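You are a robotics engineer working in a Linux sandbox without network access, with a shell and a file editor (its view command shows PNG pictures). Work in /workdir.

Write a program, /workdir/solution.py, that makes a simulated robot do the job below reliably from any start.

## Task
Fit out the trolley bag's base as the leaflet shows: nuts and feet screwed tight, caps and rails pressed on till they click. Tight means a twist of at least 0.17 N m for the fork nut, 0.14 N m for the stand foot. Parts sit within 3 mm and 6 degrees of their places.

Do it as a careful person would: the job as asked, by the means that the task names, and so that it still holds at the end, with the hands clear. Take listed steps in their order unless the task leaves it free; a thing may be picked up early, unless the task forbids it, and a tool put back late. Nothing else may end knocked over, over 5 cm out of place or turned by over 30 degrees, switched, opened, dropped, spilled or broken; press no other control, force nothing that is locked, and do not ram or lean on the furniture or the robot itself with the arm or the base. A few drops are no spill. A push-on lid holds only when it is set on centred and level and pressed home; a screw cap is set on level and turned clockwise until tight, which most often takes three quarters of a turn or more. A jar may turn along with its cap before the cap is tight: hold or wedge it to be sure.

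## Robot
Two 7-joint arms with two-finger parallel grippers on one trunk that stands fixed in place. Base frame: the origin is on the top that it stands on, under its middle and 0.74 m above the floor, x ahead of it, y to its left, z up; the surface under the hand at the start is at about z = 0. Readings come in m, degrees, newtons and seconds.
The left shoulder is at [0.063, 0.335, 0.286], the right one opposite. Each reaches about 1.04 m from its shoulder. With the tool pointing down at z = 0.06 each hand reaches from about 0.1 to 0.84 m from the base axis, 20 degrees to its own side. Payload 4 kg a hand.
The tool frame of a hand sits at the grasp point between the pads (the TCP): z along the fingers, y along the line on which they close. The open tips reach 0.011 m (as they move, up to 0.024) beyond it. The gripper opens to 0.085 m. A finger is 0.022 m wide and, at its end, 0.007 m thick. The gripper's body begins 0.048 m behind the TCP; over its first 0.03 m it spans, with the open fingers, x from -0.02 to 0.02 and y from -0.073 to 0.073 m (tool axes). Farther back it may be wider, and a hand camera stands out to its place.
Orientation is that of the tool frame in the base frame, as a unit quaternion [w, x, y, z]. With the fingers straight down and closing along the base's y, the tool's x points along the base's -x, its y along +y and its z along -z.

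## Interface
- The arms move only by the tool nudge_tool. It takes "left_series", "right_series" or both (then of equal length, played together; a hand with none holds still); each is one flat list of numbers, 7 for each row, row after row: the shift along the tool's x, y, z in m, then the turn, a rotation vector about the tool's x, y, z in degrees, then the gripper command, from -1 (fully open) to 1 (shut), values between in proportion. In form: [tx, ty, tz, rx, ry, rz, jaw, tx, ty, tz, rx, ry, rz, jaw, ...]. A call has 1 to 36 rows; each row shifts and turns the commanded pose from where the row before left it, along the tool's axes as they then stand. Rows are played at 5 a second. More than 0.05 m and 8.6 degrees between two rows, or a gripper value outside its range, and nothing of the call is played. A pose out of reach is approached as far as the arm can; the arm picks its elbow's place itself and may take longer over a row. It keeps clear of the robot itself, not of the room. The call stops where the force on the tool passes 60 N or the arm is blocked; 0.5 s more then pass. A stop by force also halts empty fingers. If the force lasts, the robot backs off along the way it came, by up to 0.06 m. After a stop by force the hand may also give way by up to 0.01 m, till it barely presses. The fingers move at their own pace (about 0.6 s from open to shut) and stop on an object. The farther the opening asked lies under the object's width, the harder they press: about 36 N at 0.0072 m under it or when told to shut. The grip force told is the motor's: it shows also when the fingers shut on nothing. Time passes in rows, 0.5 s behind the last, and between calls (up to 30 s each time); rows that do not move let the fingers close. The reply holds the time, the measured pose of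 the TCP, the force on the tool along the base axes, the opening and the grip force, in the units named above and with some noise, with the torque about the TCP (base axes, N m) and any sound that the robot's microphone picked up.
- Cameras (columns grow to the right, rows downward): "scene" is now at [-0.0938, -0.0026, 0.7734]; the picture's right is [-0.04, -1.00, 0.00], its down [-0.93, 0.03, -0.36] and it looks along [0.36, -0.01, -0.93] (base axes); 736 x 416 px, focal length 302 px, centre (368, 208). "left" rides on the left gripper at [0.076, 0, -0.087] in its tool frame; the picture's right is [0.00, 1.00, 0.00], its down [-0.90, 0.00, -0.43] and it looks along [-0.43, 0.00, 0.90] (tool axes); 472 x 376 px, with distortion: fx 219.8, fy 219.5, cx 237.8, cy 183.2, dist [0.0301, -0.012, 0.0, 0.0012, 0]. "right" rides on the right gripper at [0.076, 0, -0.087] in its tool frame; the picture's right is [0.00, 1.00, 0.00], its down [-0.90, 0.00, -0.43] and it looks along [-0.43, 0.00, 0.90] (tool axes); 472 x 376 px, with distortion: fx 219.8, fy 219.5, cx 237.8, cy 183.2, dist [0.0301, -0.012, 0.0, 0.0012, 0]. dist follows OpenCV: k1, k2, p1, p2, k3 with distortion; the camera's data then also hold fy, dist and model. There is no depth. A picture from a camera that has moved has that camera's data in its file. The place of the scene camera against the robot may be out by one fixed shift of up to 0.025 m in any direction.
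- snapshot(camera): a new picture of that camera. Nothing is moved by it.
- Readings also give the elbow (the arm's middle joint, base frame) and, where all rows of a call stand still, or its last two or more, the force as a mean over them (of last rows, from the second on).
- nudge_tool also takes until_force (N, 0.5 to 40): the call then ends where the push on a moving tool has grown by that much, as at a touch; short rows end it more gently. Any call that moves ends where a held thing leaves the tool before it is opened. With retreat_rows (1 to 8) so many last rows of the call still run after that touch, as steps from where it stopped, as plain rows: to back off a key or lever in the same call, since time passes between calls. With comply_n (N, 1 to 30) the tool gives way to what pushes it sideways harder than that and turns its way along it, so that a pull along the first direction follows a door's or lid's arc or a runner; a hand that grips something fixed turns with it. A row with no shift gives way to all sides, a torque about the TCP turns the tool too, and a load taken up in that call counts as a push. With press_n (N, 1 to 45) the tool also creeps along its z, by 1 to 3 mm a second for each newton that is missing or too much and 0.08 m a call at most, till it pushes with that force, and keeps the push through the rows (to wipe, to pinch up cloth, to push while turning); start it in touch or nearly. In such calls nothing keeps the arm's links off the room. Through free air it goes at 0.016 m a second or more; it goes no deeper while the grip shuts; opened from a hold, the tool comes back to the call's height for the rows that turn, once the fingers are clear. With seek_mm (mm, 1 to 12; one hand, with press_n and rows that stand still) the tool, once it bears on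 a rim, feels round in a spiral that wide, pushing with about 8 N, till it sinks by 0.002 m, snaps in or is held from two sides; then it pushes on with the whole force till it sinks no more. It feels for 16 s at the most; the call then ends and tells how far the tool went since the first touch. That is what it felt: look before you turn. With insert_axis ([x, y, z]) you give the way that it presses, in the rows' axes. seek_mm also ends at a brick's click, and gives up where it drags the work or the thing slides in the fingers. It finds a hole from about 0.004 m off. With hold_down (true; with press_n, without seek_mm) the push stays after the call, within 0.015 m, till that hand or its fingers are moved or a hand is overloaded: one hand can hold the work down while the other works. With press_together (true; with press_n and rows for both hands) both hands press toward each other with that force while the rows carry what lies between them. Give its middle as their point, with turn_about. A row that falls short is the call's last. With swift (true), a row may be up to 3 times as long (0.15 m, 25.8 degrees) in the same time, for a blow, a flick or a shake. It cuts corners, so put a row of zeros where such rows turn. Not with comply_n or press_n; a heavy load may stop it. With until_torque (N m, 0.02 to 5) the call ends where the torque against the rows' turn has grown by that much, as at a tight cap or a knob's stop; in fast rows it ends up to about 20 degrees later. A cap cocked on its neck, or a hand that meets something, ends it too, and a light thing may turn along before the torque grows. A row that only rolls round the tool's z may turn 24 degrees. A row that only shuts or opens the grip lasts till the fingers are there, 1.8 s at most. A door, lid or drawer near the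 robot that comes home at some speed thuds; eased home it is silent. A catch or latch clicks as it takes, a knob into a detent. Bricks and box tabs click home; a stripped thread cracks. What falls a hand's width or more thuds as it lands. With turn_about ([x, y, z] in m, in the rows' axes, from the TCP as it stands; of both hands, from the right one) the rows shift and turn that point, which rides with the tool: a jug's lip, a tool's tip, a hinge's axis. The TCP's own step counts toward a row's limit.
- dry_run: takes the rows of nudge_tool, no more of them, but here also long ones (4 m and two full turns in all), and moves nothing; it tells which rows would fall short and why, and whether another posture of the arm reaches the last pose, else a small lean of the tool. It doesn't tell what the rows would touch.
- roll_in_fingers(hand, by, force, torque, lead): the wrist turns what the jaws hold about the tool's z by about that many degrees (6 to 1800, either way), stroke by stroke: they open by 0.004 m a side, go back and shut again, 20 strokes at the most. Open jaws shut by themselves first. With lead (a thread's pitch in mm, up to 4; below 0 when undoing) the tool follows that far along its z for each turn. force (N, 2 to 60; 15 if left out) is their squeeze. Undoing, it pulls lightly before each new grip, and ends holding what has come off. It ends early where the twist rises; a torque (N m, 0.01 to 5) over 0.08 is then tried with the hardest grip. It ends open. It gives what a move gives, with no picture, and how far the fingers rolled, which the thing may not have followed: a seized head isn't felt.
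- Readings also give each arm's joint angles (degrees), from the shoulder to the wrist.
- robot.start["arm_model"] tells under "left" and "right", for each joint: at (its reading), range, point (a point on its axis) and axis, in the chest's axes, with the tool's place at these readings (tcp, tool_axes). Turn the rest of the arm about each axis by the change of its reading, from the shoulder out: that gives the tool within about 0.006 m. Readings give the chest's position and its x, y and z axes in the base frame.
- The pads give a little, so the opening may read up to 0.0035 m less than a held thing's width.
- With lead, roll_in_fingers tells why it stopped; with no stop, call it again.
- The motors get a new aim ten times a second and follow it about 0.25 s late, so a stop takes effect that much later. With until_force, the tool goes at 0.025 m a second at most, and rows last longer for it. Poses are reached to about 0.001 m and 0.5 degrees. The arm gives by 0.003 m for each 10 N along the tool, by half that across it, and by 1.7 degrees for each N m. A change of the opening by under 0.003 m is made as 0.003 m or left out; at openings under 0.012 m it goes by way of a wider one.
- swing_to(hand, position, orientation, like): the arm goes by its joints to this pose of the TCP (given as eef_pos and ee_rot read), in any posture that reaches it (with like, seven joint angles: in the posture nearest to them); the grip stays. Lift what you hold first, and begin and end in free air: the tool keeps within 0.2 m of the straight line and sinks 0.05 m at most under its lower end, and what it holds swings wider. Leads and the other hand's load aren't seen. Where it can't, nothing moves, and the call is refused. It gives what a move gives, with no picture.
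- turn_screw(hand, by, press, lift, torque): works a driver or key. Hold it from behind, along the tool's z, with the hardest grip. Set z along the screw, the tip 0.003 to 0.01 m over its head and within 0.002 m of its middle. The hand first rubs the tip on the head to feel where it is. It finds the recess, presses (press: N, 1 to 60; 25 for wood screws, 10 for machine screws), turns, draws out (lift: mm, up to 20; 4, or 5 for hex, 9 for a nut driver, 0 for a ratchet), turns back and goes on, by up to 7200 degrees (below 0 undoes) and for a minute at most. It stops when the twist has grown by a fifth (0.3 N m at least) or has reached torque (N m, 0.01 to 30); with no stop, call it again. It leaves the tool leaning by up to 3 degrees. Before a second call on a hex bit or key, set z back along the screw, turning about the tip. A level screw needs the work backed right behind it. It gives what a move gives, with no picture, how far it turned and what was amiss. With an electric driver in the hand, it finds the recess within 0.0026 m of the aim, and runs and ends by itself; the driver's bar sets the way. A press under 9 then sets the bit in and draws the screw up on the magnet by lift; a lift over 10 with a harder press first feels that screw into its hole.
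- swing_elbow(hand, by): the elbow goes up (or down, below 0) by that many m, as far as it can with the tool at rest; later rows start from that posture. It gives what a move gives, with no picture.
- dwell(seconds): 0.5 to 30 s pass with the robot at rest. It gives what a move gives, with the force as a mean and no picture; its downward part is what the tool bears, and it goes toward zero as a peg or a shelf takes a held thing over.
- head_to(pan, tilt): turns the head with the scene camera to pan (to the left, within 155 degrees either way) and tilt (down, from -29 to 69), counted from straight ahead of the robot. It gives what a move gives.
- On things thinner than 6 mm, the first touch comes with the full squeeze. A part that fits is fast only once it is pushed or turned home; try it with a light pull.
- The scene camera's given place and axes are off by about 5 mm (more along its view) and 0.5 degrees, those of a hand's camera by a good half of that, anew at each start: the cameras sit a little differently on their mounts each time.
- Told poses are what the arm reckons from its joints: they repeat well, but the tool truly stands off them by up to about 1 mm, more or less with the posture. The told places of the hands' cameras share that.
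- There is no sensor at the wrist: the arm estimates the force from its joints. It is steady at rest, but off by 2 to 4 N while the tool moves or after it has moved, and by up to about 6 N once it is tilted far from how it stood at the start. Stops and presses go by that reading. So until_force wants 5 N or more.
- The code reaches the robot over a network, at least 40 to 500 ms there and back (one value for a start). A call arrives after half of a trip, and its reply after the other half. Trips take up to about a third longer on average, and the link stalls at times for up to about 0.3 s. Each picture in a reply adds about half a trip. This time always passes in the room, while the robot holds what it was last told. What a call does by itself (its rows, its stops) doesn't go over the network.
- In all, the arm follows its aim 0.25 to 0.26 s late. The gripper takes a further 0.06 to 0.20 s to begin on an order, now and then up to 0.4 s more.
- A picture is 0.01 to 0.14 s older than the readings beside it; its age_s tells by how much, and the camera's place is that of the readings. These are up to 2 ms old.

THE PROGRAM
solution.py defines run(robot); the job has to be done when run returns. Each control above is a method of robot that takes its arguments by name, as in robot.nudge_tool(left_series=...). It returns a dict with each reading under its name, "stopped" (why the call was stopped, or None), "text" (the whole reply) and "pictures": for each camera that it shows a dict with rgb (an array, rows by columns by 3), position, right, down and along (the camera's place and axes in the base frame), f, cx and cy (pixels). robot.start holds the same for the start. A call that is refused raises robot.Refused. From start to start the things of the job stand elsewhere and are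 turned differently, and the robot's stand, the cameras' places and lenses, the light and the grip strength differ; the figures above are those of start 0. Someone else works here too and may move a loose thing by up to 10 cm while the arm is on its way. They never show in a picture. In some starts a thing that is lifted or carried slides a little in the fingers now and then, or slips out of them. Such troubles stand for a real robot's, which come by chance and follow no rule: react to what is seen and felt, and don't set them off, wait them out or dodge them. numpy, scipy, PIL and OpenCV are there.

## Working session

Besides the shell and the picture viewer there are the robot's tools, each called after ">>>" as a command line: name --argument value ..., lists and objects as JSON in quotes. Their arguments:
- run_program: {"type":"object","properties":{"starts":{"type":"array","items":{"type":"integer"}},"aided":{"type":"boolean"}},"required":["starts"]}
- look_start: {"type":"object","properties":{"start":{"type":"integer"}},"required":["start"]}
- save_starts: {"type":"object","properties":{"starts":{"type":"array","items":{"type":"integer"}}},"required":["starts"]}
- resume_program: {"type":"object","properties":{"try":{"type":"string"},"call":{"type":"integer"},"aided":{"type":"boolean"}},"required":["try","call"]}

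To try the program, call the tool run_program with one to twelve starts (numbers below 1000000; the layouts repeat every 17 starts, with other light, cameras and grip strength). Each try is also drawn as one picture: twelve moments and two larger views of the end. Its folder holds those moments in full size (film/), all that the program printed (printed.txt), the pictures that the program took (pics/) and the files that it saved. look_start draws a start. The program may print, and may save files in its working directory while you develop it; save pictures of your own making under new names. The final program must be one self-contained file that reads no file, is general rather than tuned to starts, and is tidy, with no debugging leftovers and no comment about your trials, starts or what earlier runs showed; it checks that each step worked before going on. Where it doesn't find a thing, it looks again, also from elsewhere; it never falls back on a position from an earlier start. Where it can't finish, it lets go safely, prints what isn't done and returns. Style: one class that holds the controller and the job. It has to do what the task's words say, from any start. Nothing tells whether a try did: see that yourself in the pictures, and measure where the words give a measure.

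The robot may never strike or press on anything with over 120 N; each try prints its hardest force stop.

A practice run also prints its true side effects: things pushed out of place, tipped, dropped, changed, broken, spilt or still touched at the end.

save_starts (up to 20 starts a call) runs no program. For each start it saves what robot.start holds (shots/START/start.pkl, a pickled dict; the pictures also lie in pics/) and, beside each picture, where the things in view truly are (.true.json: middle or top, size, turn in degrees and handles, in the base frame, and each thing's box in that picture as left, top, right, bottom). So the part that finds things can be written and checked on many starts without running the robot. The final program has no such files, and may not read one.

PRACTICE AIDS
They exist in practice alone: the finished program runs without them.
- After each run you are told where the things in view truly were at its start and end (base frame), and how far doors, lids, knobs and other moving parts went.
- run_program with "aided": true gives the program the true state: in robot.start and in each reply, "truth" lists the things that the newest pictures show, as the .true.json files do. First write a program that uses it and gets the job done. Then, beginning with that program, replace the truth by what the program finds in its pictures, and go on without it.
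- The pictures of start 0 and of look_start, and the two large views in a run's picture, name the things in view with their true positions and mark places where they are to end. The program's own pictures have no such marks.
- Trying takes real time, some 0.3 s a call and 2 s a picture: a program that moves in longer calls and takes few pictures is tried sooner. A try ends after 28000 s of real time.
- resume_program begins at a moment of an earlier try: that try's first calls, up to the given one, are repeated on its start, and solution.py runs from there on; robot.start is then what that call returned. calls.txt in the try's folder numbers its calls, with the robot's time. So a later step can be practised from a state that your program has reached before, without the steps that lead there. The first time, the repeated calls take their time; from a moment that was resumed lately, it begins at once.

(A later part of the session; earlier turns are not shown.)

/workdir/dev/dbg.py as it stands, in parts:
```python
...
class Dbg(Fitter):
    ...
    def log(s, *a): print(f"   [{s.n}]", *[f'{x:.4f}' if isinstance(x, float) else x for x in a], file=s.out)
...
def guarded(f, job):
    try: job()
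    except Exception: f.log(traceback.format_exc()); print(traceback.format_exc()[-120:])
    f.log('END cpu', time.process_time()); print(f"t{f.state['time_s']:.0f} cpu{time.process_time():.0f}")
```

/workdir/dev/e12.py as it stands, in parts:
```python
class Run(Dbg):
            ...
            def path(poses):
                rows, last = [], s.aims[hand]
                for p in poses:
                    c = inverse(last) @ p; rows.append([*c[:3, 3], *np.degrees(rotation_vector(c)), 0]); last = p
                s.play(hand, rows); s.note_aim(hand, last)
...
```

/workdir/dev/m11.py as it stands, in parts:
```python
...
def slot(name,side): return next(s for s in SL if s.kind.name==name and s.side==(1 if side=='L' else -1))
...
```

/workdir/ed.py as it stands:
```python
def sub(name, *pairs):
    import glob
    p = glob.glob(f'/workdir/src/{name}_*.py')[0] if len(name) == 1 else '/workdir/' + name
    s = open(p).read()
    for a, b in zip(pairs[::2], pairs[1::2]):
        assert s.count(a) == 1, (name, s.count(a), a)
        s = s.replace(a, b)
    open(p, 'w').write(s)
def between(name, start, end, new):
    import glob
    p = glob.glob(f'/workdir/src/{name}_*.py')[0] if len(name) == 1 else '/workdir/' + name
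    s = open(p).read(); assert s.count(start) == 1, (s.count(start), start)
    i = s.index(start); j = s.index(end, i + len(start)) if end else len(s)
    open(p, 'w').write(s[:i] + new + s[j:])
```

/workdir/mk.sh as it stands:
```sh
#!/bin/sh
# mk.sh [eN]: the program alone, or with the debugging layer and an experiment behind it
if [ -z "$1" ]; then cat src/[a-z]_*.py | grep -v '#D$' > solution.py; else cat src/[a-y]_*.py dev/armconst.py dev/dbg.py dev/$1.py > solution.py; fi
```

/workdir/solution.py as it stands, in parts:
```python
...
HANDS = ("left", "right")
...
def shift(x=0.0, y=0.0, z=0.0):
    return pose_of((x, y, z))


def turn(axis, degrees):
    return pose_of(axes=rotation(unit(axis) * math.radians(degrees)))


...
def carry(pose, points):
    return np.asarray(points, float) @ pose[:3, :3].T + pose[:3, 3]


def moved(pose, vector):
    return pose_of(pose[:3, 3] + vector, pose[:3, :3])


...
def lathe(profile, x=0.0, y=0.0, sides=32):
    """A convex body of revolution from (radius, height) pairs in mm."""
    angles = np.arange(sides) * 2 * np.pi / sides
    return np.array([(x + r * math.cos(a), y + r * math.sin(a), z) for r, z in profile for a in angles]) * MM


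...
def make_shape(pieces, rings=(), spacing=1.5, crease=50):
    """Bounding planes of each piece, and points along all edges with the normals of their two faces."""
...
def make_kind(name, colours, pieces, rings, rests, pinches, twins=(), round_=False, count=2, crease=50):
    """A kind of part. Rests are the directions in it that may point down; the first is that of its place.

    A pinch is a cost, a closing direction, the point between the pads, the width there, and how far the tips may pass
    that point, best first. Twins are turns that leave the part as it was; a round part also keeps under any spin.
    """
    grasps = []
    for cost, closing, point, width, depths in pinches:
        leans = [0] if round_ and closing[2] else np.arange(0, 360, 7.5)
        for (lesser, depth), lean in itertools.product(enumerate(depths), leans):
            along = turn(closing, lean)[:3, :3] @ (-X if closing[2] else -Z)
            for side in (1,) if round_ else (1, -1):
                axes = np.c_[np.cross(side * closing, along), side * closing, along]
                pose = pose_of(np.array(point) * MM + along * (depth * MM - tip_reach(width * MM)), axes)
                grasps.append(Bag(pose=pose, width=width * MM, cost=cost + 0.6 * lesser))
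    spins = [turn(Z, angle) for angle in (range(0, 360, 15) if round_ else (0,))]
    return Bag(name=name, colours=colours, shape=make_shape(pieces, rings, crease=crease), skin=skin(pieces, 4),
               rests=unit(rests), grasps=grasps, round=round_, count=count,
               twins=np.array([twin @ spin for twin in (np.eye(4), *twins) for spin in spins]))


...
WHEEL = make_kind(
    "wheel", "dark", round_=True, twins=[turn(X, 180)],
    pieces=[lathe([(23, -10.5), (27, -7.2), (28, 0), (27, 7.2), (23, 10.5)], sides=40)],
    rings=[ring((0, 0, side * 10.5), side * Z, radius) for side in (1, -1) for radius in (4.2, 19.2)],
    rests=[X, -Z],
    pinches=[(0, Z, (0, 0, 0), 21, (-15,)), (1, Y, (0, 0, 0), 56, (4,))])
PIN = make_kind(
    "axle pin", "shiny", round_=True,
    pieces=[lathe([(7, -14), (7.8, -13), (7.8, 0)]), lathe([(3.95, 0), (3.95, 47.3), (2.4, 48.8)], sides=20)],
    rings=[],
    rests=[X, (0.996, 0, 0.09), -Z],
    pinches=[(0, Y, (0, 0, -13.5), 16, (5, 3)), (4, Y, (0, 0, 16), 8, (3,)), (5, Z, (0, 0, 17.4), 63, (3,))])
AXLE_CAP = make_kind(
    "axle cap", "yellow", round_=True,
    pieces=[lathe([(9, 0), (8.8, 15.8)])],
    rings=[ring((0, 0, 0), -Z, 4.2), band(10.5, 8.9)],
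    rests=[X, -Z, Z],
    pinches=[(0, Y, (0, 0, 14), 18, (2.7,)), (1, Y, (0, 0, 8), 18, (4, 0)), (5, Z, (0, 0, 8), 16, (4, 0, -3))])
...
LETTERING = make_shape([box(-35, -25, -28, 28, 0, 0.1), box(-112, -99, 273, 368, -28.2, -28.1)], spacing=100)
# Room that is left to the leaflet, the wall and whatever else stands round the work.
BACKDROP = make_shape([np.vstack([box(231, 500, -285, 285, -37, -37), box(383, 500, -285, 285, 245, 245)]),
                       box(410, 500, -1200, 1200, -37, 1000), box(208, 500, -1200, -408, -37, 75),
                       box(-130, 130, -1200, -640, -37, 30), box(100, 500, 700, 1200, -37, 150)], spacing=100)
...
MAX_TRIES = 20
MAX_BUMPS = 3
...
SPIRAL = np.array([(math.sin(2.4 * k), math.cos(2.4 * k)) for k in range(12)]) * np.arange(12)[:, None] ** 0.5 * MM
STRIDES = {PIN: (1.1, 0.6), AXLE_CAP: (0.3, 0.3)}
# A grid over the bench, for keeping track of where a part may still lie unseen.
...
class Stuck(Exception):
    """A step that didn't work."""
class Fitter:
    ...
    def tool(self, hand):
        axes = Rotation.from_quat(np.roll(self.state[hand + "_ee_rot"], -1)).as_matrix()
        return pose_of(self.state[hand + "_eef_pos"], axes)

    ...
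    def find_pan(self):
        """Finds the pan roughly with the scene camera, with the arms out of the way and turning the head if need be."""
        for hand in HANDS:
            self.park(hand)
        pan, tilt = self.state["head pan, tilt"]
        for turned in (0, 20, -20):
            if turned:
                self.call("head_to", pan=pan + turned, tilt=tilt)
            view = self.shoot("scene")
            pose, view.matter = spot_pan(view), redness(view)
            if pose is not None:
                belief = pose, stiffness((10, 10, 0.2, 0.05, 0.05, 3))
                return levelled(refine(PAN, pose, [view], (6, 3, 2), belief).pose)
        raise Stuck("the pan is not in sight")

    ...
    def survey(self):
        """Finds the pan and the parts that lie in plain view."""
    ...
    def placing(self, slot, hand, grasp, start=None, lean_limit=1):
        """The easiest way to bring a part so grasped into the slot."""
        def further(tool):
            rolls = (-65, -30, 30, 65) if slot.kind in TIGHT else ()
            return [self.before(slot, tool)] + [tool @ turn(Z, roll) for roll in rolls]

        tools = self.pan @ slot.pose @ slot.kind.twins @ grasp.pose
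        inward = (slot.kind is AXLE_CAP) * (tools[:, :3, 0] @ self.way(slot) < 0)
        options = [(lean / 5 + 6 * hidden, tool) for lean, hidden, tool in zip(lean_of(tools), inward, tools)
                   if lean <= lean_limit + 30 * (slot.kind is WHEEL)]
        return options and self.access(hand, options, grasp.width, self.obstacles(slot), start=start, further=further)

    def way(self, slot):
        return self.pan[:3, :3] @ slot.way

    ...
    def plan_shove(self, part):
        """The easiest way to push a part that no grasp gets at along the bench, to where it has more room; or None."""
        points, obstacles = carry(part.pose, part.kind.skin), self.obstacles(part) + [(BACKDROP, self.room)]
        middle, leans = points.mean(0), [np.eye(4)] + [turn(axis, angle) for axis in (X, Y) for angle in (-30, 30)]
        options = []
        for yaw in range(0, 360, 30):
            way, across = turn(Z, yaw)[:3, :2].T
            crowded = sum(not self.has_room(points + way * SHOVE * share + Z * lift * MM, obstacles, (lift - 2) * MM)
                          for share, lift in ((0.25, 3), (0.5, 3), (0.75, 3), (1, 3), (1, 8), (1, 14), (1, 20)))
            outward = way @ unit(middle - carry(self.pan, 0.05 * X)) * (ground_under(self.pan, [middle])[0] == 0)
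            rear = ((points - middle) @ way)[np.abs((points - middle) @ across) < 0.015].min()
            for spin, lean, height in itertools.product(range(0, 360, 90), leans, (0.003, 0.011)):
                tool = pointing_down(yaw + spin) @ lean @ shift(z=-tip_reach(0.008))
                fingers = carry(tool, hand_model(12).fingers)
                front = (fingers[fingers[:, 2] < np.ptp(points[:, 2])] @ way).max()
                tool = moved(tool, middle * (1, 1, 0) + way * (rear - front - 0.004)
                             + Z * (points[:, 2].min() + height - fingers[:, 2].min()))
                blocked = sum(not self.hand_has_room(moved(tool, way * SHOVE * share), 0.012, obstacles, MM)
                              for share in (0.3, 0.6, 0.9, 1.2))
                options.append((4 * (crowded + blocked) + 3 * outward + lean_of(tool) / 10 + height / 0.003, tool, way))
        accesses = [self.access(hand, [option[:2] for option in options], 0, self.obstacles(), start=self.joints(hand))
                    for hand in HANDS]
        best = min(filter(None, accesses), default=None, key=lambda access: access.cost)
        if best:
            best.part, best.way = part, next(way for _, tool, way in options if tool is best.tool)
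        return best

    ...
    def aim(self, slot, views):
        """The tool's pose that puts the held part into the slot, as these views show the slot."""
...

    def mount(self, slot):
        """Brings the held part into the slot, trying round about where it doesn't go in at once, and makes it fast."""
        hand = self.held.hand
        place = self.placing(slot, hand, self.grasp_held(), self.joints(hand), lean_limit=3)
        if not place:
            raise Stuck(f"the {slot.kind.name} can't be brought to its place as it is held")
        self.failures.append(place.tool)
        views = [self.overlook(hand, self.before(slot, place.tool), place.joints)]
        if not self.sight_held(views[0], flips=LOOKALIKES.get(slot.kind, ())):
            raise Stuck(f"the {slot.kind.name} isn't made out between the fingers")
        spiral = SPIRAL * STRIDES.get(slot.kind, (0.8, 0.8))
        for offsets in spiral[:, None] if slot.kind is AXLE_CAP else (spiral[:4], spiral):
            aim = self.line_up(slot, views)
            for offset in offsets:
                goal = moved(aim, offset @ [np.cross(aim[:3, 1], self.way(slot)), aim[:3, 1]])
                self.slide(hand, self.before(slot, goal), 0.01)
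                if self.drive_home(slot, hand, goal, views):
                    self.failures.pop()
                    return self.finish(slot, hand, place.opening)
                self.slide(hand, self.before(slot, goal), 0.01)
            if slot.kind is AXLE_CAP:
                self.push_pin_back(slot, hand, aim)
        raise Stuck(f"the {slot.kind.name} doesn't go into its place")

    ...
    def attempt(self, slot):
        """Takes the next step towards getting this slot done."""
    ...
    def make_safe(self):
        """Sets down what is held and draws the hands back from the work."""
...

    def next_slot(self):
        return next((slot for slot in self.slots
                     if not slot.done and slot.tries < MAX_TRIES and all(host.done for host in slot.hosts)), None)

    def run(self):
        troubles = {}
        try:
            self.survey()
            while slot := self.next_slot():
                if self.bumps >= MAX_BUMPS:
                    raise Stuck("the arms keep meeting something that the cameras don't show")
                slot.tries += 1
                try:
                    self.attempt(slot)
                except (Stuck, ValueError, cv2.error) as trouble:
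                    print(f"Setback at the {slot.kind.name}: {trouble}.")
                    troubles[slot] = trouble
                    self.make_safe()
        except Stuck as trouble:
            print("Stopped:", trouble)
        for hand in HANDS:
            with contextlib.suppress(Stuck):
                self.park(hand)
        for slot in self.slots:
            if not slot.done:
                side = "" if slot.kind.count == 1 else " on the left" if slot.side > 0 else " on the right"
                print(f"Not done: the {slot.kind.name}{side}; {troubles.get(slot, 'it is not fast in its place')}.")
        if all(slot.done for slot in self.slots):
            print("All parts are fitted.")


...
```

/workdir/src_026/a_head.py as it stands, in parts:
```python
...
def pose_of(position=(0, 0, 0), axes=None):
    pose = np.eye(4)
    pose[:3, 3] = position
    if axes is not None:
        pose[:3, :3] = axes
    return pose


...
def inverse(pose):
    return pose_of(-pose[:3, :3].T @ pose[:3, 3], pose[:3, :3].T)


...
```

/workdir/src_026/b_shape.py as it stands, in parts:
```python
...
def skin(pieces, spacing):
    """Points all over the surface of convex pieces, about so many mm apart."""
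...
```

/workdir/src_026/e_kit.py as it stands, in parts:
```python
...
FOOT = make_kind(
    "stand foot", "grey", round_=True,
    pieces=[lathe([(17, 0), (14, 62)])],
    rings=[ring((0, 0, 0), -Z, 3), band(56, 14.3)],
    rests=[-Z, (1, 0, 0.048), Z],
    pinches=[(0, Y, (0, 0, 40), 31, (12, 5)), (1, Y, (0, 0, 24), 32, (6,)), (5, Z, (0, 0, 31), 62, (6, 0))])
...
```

```bash
cd /workdir && cat > /tmp/e1.py <<'EOF'
import sys; sys.path.insert(0, '/workdir')
from ed import *
sub('e', '''            along = turn(closing, lean)[:3, :3] @ (-X if closing[2] else -Z)
''', '''            along = turn(closing, lean)[:3, :3] @ (-X if closing[2] else -Z)
            rolls_out = round_ and not closing[2] and depth < 2 and abs(along[2]) < 0.4
''', 'cost=cost + 0.6 * lesser))', 'cost=cost + 0.6 * lesser + 8 * rolls_out))',
'''# Room that is left to the leaflet''', '''POST = make_shape([lathe([(48, 0), (48, 60)])], spacing=10)  # the foot of the mast or of an arm
# Room that is left to the leaflet''')
sub('i', '''                   if lean <= lean_limit + 30 * (slot.kind is WHEEL)]
''', '''                   if lean <= lean_limit + 30 * (slot.kind is WHEEL) and abs(tool[:3, 1] @ self.way(slot)) < 0.5]
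''', '''        points, obstacles = carry(part.pose, part.kind.skin), self.obstacles(part) + [(BACKDROP, self.room)]
''', '''        posts = [(POST, shift(*place[:2])) for place in (Z, *(arm.shoulder for arm in self.arms.values()))]
        points, obstacles = carry(part.pose, part.kind.skin), self.obstacles(part) + posts + [(BACKDROP, self.room)]
''')
sub('g', 'STRIDES = {PIN: (1.1, 0.6), AXLE_CAP: (0.3, 0.3)}', 'STRIDES = {PIN: (1.8, 0.5), AXLE_CAP: (0.3, 0.3)}')
sub('j', '''    def mount(self, slot):
''', '''    def varied(self, slot, aim, offset):
        """The aim with the held part's front moved aside. A pin, held by its head, tips rather than slides."""
        if slot.kind is PIN:
            return aim @ shift(y=offset[1]) @ turn(Y, math.degrees(offset[0] / (2 * PIN.shape.radius)))
        return moved(aim, offset @ [np.cross(aim[:3, 1], self.way(slot)), aim[:3, 1]])

    def mount(self, slot):
''', '''                goal = moved(aim, offset @ [np.cross(aim[:3, 1], self.way(slot)), aim[:3, 1]])
''', '''                goal = self.varied(slot, aim, offset)
''')
between('j', '    def next_slot(self):', '        for hand in HANDS:\n            with contextlib.suppress(Stuck):\n                self.park', '''    def next_slot(self):
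        return next((slot for slot in self.slots if not slot.done), None)

    def run(self):
        try:
            self.survey()
            while slot := self.next_slot():
                if self.bumps >= MAX_BUMPS:
                    raise Stuck("the arms keep meeting something that the cameras don't show")
                if slot.tries >= MAX_TRIES:
                    raise Stuck(f"the {slot.kind.name} isn't fitted after {MAX_TRIES} tries")
                slot.tries += 1
                try:
                    self.attempt(slot)
                except (Stuck, ValueError, cv2.error) as trouble:
                    self.log("trouble", trouble if isinstance(trouble, Stuck) else "Error " + traceback.format_exc())  #D
                    print(f"Setback at the {slot.kind.name}: {trouble}.")
                    self.make_safe()
        except Stuck as trouble:
            print(f"Stopped: {trouble}.")
''')
sub('j', '''                print(f"Not done: the {slot.kind.name}{side}; {troubles.get(slot, 'it is not fast in its place')}.")''',
 '''                print(f"Not done: the {slot.kind.name}{side}.")''')
EOF
python3 /tmp/e1.py && ./mk.sh && python3 - <<'EOF'
import solution as S, numpy as np
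print(S.PIN.shape.radius)
for k in S.KINDS: print(k.name, len(k.grasps), sum(g.cost>=8 for g in k.grasps))
EOF
sed -n '/def next_slot/,$p' solution.py; cp final_026.py solution.py
```

```text
0.032170794208412075
wheel fork 768 0
fork nut 243 14
wheel 49 0
axle pin 145 0
axle cap 147 14
stand foot 146 0
skid rail 576 0
grab handle 672 0
handle cap 291 28
    def next_slot(self):
        return next((slot for slot in self.slots if not slot.done), None)

    def run(self):
        try:
            self.survey()
            while slot := self.next_slot():
                if self.bumps >= MAX_BUMPS:
                    raise Stuck("the arms keep meeting something that the cameras don't show")
                if slot.tries >= MAX_TRIES:
                    raise Stuck(f"the {slot.kind.name} isn't fitted after {MAX_TRIES} tries")
                slot.tries += 1
                try:
                    self.attempt(slot)
                except (Stuck, ValueError, cv2.error) as trouble:
                    print(f"Setback at the {slot.kind.name}: {trouble}.")
                    self.make_safe()
        except Stuck as trouble:
            print(f"Stopped: {trouble}.")
        for hand in HANDS:
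            with contextlib.suppress(Stuck):
                self.park(hand)
        for slot in self.slots:
            if not slot.done:
                side = "" if slot.kind.count == 1 else " on the left" if slot.side > 0 else " on the right"
                print(f"Not done: the {slot.kind.name}{side}.")
        if all(slot.done for slot in self.slots):
            print("All parts are fitted.")


def run(robot):
    Fitter(robot).run()
```

```bash
cd /workdir && python3 - <<'EOF'
from ed import *
sub('j', "math.degrees(offset[0] / (2 * PIN.shape.radius))", "math.degrees(offset[0] / np.ptp(PIN.skin[:, 2]))")
EOF
cat > dev/tilt.py <<'EOF'
class Run(Dbg):
    def next_slot(s):
        if os.path.exists('/workdir/stop') or s.state['time_s'] > LIMIT: return None
        slot = super().next_slot()
        if slot and (slot.tries >= TRIES or slot.kind is FOOT): return None
        return slot
    def gauge(s, tool):
        super().gauge(tool)
        if s.held and s.held.kind is PIN:
            sign = 1 if sum(x.done for x in s.slots if x.kind is PIN) else -1
            p = pose_of(carry(s.held.in_hand, (0, 0, -0.0135)))
            s.held.in_hand = p @ turn(Y, sign * 3) @ inverse(p) @ s.held.in_hand
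            s.log('INJECT', sign)
LIMIT, TRIES = 3000, 14
def run(robot):
    f = Run(robot); import builtins; P = builtins.print; globals()['print'] = lambda *a, **k: P(*a, **{'file': f.out, **k})
    guarded(f, f.run); P(''.join('+' if x.done else '-' for x in f.slots), round(f.state['time_s']))
EOF
./mk.sh tilt && python3 -c "import solution"
```

```text
(no output)
```

>>> run_program --starts '[118,205,135,152]' --aided true

```text
start 118: the program ran to its end; ended at 1395 s after 489 calls; force stops 0; side effects: none; picture: runs/028_start118/film.png
truly, at the start (base frame, m): grab handle middle [0.391, -0.334, 0.024], turned -97.0 degrees; wheel fork middle [0.451, 0.343, 0.033], turned 176.0 degrees; trolley wheel middle [0.405, 0.235, 0.037], turned -24.0 degrees; axle pin middle [0.27, 0.358, 0.027], turned -180.0 degrees; wheel fork middle [0.33, -0.169, 0.033], turned -14.0 degrees; trolley wheel middle [0.405, -0.095, 0.037], turned -24.0 degrees; axle pin middle [0.271, -0.217, 0.027], turned 0.0 degrees; axle cap middle [0.217, 0.38, 0.026], turned 180.0 degrees; skid rail middle [0.39, 0.415, 0.018], turned -90.0 degrees; stand foot middle [0.2, 0.327, 0.04], turned 93.0 degrees; handle cap middle [0.114, 0.246, 0.008], turned 79.0 degrees; fork nut middle [0.108, -0.264, 0.012], turned 89.0 degrees; axle cap middle [0.217, -0.24, 0.026], turned 0.0 degrees; skid rail middle [0.308, 0.344, 0.018], turned -177.0 degrees; stand foot middle [0.14, -0.123, 0.04], turned -169.0 degrees; handle cap middle [0.063, -0.256, 0.007], turned -52.0 degrees
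truly, at the end (base frame, m): grab handle middle [0.391, -0.334, 0.023], turned -97.0 degrees; wheel fork middle [0.278, -0.036, 0.061], turned -90.0 degrees; trolley wheel middle [0.301, -0.036, 0.072], turned 180.0 degrees; axle pin middle [0.301, -0.038, 0.072], turned 180.0 degrees; wheel fork middle [0.279, 0.18, 0.061], turned -90.0 degrees; trolley wheel middle [0.302, 0.179, 0.072], turned 180.0 degrees; fork nut middle [0.245, 0.18, 0.051], turned -107.0 degrees; axle cap middle [0.301, -0.008, 0.072], turned 180.0 degrees; skid rail middle [0.39, 0.416, 0.018], turned -90.0 degrees; stand foot middle [0.2, 0.328, 0.04], turned 92.0 degrees; handle cap middle [0.114, 0.246, 0.008], turned 79.0 degrees; fork nut middle [0.245, -0.036, 0.051], turned -73.0 degrees; axle cap middle [0.301, 0.152, 0.072], turned 180.0 degrees; skid rail middle [0.308, 0.345, 0.018], turned -177.0 degrees; stand foot middle [0.14, -0.122, 0.04], turned -169.0 degrees; handle cap middle [0.063, -0.256, 0.007], turned -52.0 degrees
++++++++++------- 1395

start 205: the program ran to its end; ended at 1085 s after 359 calls; force stops 0; side effects: none; picture: runs/028_start205/film.png
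truly, at the start (base frame, m): grab handle middle [0.385, -0.428, 0.026], turned -84.0 degrees; wheel fork middle [0.437, 0.155, 0.033], turned -90.0 degrees; trolley wheel middle [0.455, 0.085, 0.037], turned 8.0 degrees; axle pin middle [0.32, 0.208, 0.027], turned -180.0 degrees; wheel fork middle [0.471, -0.445, 0.033], turned 89.0 degrees; trolley wheel middle [0.455, -0.245, 0.037], turned 7.0 degrees; axle pin middle [0.321, -0.367, 0.027], turned 0.0 degrees; fork nut middle [0.127, 0.207, 0.008], turned 142.0 degrees; axle cap middle [0.267, 0.23, 0.026], turned 180.0 degrees; skid rail middle [0.374, 0.308, 0.016], turned 123.0 degrees; stand foot middle [0.241, 0.093, 0.04], turned 6.0 degrees; handle cap middle [0.279, 0.147, 0.016], turned 79.0 degrees; fork nut middle [0.224, -0.417, 0.017], turned -34.0 degrees; axle cap middle [0.267, -0.39, 0.026], turned 0.0 degrees; skid rail middle [0.361, 0.194, 0.018], turned 175.0 degrees; stand foot middle [0.071, -0.208, 0.031], turned -136.0 degrees
truly, at the end (base frame, m): grab handle middle [0.385, -0.428, 0.026], turned -84.0 degrees; wheel fork middle [0.329, 0.029, 0.061], turned -90.0 degrees; trolley wheel middle [0.352, 0.029, 0.072], turned 0.0 degrees; axle pin middle [0.352, -0.189, 0.072], turned 0.0 degrees; wheel fork middle [0.33, -0.187, 0.061], turned -90.0 degrees; trolley wheel middle [0.352, -0.187, 0.072], turned 180.0 degrees; axle pin middle [0.352, 0.031, 0.072], turned -180.0 degrees; fork nut middle [0.296, 0.028, 0.051], turned 72.0 degrees; axle cap middle [0.352, -0.16, 0.072], turned 0.0 degrees; skid rail middle [0.374, 0.309, 0.016], turned 123.0 degrees; stand foot middle [0.241, 0.093, 0.04], turned 6.0 degrees; handle cap middle [0.279, 0.147, 0.016], turned 79.0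 degrees; fork nut middle [0.297, -0.188, 0.051], turned -76.0 degrees; axle cap middle [0.352, 0.001, 0.072], turned 0.0 degrees; skid rail middle [0.361, 0.194, 0.018], turned 175.0 degrees; stand foot middle [0.071, -0.208, 0.031], turned -136.0 degrees
++++++++++------- 1085

start 135: the program ran to its end; ended at 1346 s after 588 calls; force stops 0; side effects: none; picture: runs/028_start135/film.png
truly, at the start (base frame, m): grab handle middle [0.391, -0.334, 0.024], turned -97.0 degrees; wheel fork middle [0.451, 0.343, 0.033], turned 176.0 degrees; trolley wheel middle [0.405, 0.235, 0.037], turned -24.0 degrees; axle pin middle [0.27, 0.358, 0.027], turned -180.0 degrees; wheel fork middle [0.33, -0.169, 0.033], turned -14.0 degrees; trolley wheel middle [0.405, -0.095, 0.037], turned -24.0 degrees; axle pin middle [0.271, -0.217, 0.027], turned 0.0 degrees; axle cap middle [0.217, 0.38, 0.026], turned 180.0 degrees; skid rail middle [0.39, 0.415, 0.018], turned -90.0 degrees; stand foot middle [0.2, 0.327, 0.04], turned 93.0 degrees; handle cap middle [0.114, 0.246, 0.008], turned 79.0 degrees; fork nut middle [0.108, -0.264, 0.012], turned 89.0 degrees; axle cap middle [0.217, -0.24, 0.026], turned 0.0 degrees; skid rail middle [0.308, 0.344, 0.018], turned -177.0 degrees; stand foot middle [0.14, -0.123, 0.04], turned -169.0 degrees; handle cap middle [0.063, -0.256, 0.007], turned -52.0 degrees
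truly, at the end (base frame, m): grab handle middle [0.392, -0.343, 0.023], turned -98.0 degrees; wheel fork middle [0.279, -0.046, 0.061], turned -89.0 degrees; trolley wheel middle [0.302, -0.045, 0.072], turned -180.0 degrees; axle pin middle [0.302, -0.047, 0.072], turned -180.0 degrees; wheel fork middle [0.278, 0.17, 0.061], turned -90.0 degrees; trolley wheel middle [0.301, 0.17, 0.072], turned 0.0 degrees; axle pin middle [0.301, 0.172, 0.072], turned -180.0 degrees; fork nut middle [0.245, 0.17, 0.051], turned 136.0 degrees; axle cap middle [0.302, -0.018, 0.072], turned -179.0 degrees; skid rail middle [0.389, 0.407, 0.018], turned -90.0 degrees; stand foot middle [0.2, 0.319, 0.04], turned 93.0 degrees; handle cap middle [0.114, 0.246, 0.008], turned 79.0 degrees; fork nut middle [0.246, -0.046, 0.051], turned 27.0 degrees; axle cap middle [0.301, 0.142, 0.072], turned -180.0 degrees; skid rail middle [0.307, 0.336, 0.018], turned -177.0 degrees; stand foot middle [0.14, -0.131, 0.04], turned -169.0 degrees
++++++++++------- 1346

start 152: the program ran to its end; ended at 1074 s after 394 calls; force stops 0; side effects: none; picture: runs/028_start152/film.png
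truly, at the start (base frame, m): grab handle middle [0.391, -0.334, 0.024], turned -97.0 degrees; wheel fork middle [0.451, 0.343, 0.033], turned 176.0 degrees; trolley wheel middle [0.405, 0.235, 0.037], turned -24.0 degrees; axle pin middle [0.27, 0.358, 0.027], turned -180.0 degrees; wheel fork middle [0.33, -0.169, 0.033], turned -14.0 degrees; trolley wheel middle [0.405, -0.095, 0.037], turned -24.0 degrees; axle pin middle [0.271, -0.217, 0.027], turned 0.0 degrees; axle cap middle [0.217, 0.38, 0.026], turned 180.0 degrees; skid rail middle [0.39, 0.415, 0.018], turned -90.0 degrees; stand foot middle [0.2, 0.327, 0.04], turned 93.0 degrees; handle cap middle [0.114, 0.246, 0.008], turned 79.0 degrees; fork nut middle [0.108, -0.264, 0.012], turned 89.0 degrees; axle cap middle [0.217, -0.24, 0.026], turned 0.0 degrees; skid rail middle [0.308, 0.344, 0.018], turned -177.0 degrees; stand foot middle [0.14, -0.123, 0.04], turned -169.0 degrees; handle cap middle [0.063, -0.256, 0.007], turned -52.0 degrees
truly, at the end (base frame, m): grab handle middle [0.391, -0.335, 0.023], turned -97.0 degrees; wheel fork middle [0.278, -0.038, 0.061], turned -90.0 degrees; trolley wheel middle [0.301, -0.037, 0.072], turned -180.0 degrees; axle pin middle [0.301, -0.04, 0.072], turned -180.0 degrees; wheel fork middle [0.278, 0.178, 0.061], turned -90.0 degrees; trolley wheel middle [0.302, 0.178, 0.072], turned -1.0 degrees; fork nut middle [0.245, 0.178, 0.051], turned 131.0 degrees; axle cap middle [0.301, -0.01, 0.072], turned -180.0 degrees; skid rail middle [0.39, 0.415, 0.018], turned -90.0 degrees; stand foot middle [0.2, 0.327, 0.04], turned 93.0 degrees; handle cap middle [0.114, 0.246, 0.008], turned 79.0 degrees; fork nut middle [0.245, -0.038, 0.051], turned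 51.0 degrees; axle cap middle [0.301, 0.15, 0.072], turned 180.0 degrees; skid rail middle [0.308, 0.344, 0.018], turned -177.0 degrees; stand foot middle [0.14, -0.123, 0.04], turned -169.0 degrees; handle cap middle [0.063, -0.256, 0.007], turned -52.0 degrees
++++++++++------- 1074
```

```bash
cd /workdir && cp final_026.py solution.py; python3 bad.py 028; for s in 118 205 135 152; do echo == $s; grep -E "===|INJECT|short|trouble|SLID|NOT DONE" runs/028_start$s/log.txt | cut -c1-150 | awk '/===/{p=1} {print}' | grep -A14 "axle pin" | grep -vE "axle cap" | head -60; done
```

```text
028_start118
   wheel fork R: [47]noplan T:no wheel fork can be t [47]l s2 c0
   fork nut L: [75]l58 slid s16 s16 s6 c0
   fork nut R: [109]l30 stage STOP notake [121]l32 stage notake [125]noplan T:no fork nut is to be f [151]r45 stage [180]r53 stage [200]r slid T:lies askew between the [226]r30 stage slid [245]r38 stage slid [271]r s7 c0
   axle pin L: [340]r15 s49 s48 s1 c0
   axle pin R: [373]l15 slid s49 s47 s50 s-1 c0
028_start135
   fork nut L: [71]l49 STOP T:slipped out of the fin [84]l48 slid s6 c8!fast NO [111]s7 c0
   fork nut R: [128]l40 notake [132]l30 stage notake [145]l30 stage notake [149]l27 stage notake [156]l45 stage notake [167]l45 stage [191]r45 stage notake [196]r45 stage notake [215]noplan T:finds no clear way [217]noplan T:finds no clear way [218]noplan T:finds no clear way [219]refused l21 stage slid [250]l s6 c0
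   axle pin L: [319]l15 slid s46 s45 s43 s42 s43 s41 s42 s41 s41 s40 s18 s40 s38 s38 s40 s36 T:doesn't go into its pl [410]l s47 s46 s-1 c-0
   axle pin R: [443]l15 notake [454]l15 s47 s46 s49 s-2 c-0
   axle cap L: [491]l slid s-0 s1 snap c69
028_start152
   wheel fork R: [47]l notake [55]noplan T:no wheel fork can be t [57]l s0 c-0
   fork nut L: [83]l49 slid s6 c6!fast NO [107]s6 c0
   axle pin L: [235]l s48 s48 s0 c-0
   axle pin R: [268]l15 s48 s-1 c0
   axle cap R: [336]l15 s-1 s-1 snap c69
028_start205
   fork nut R: [96]r15 stage notake [108]r15 stage notake [112]l s6 c0
   axle pin L: [181]r s49 s48 s17 s48 s50 s49 s50 s49 s50 s50 s48 s2 c0
   axle pin R: [251]r s48 s-1 c0
== 118
=== [340] t1098 cpu98 axle pin L try 1
   [359] INJECT -1
   [364] short 0.0487
   [367] short 0.0482
   [370] short 0.0007
=== [373] t1162 cpu103 axle pin R try 1
   [389]   SLID [ 0.   0.2 -2.3] [-0.    0.06 -0.05] true-est [ 0.1  1.2 -1.4] yaw180.0 tilt90
   [394] INJECT 1
   [399] short 0.0491
   [402] short 0.0471
   [405] short 0.0500
   [408] short -0.0006
   [435] short -0.0008
   [464]   SLID [ 0.   0.1 -2.8] [ 0.  -0.1 -0. ] true-est [-0.   1.4 -2.5] yaw-178.0 tilt90
   [474] short -0.0009
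== 205
=== [181] t746 cpu67 axle pin L try 1
   [201] INJECT -1
   [206] short 0.0487
   [209] short 0.0483
   [212] short 0.0169
   [215] short 0.0482
   [222] INJECT -1
   [227] short 0.0495
   [230] short 0.0488
   [233] short 0.0500
   [236] short 0.0487
   [239] short 0.0496
   [242] short 0.0502
   [245] short 0.0476
   [248] short 0.0017
=== [251] t871 cpu71 axle pin R try 1
   [270] INJECT 1
   [275] short 0.0483
   [278] short -0.0006
   [305] short -0.0011
   [344] short -0.0014
== 135
=== [319] t956 cpu131 axle pin L try 1
   [333]   SLID [-0.   0.1 -3.8] [-0.    0.05 -0.02] true-est [-0.6  3.3  7.8] yaw155.0 tilt85
   [338] INJECT -1
   [343] short 0.0455
   [346] short 0.0449
   [349] short 0.0434
   [352] short 0.0425
   [359] INJECT -1
   [364] short 0.0430
   [367] short 0.0410
   [370] short 0.0416
   [373] short 0.0406
   [376] short 0.0408
   [379] short 0.0399
   [382] short 0.0177
--
   [398] trouble the axle pin doesn't go into its place
=== [410] t1083 cpu137 axle pin L try 2
   [429] INJECT -1
   [434] short 0.0467
   [437] short 0.0462
   [440] short -0.0012
=== [443] t1126 cpu142 axle pin R try 1
=== [454] t1140 cpu143 axle pin R try 2
   [474] INJECT 1
   [479] short 0.0472
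   [482] short 0.0455
   [485] short 0.0486
   [488] short -0.0020
   [509]   SLID [6. 0. 0.] [-0.   -0.13  0.  ] true-est [ 0.1 -0.6 -0. ] yaw-179.0 tilt90
   [515] short -0.0003
   [533] short 0.0014
   [572] short -0.0011
== 152
=== [235] t798 cpu53 axle pin L try 1
   [254] INJECT -1
   [259] short 0.0482
   [262] short 0.0479
   [265] short 0.0003
=== [268] t857 cpu58 axle pin R try 1
   [287] INJECT 1
   [292] short 0.0476
   [295] short -0.0014
   [322] short -0.0006
   [361] short -0.0008
   [379] short -0.0006
```

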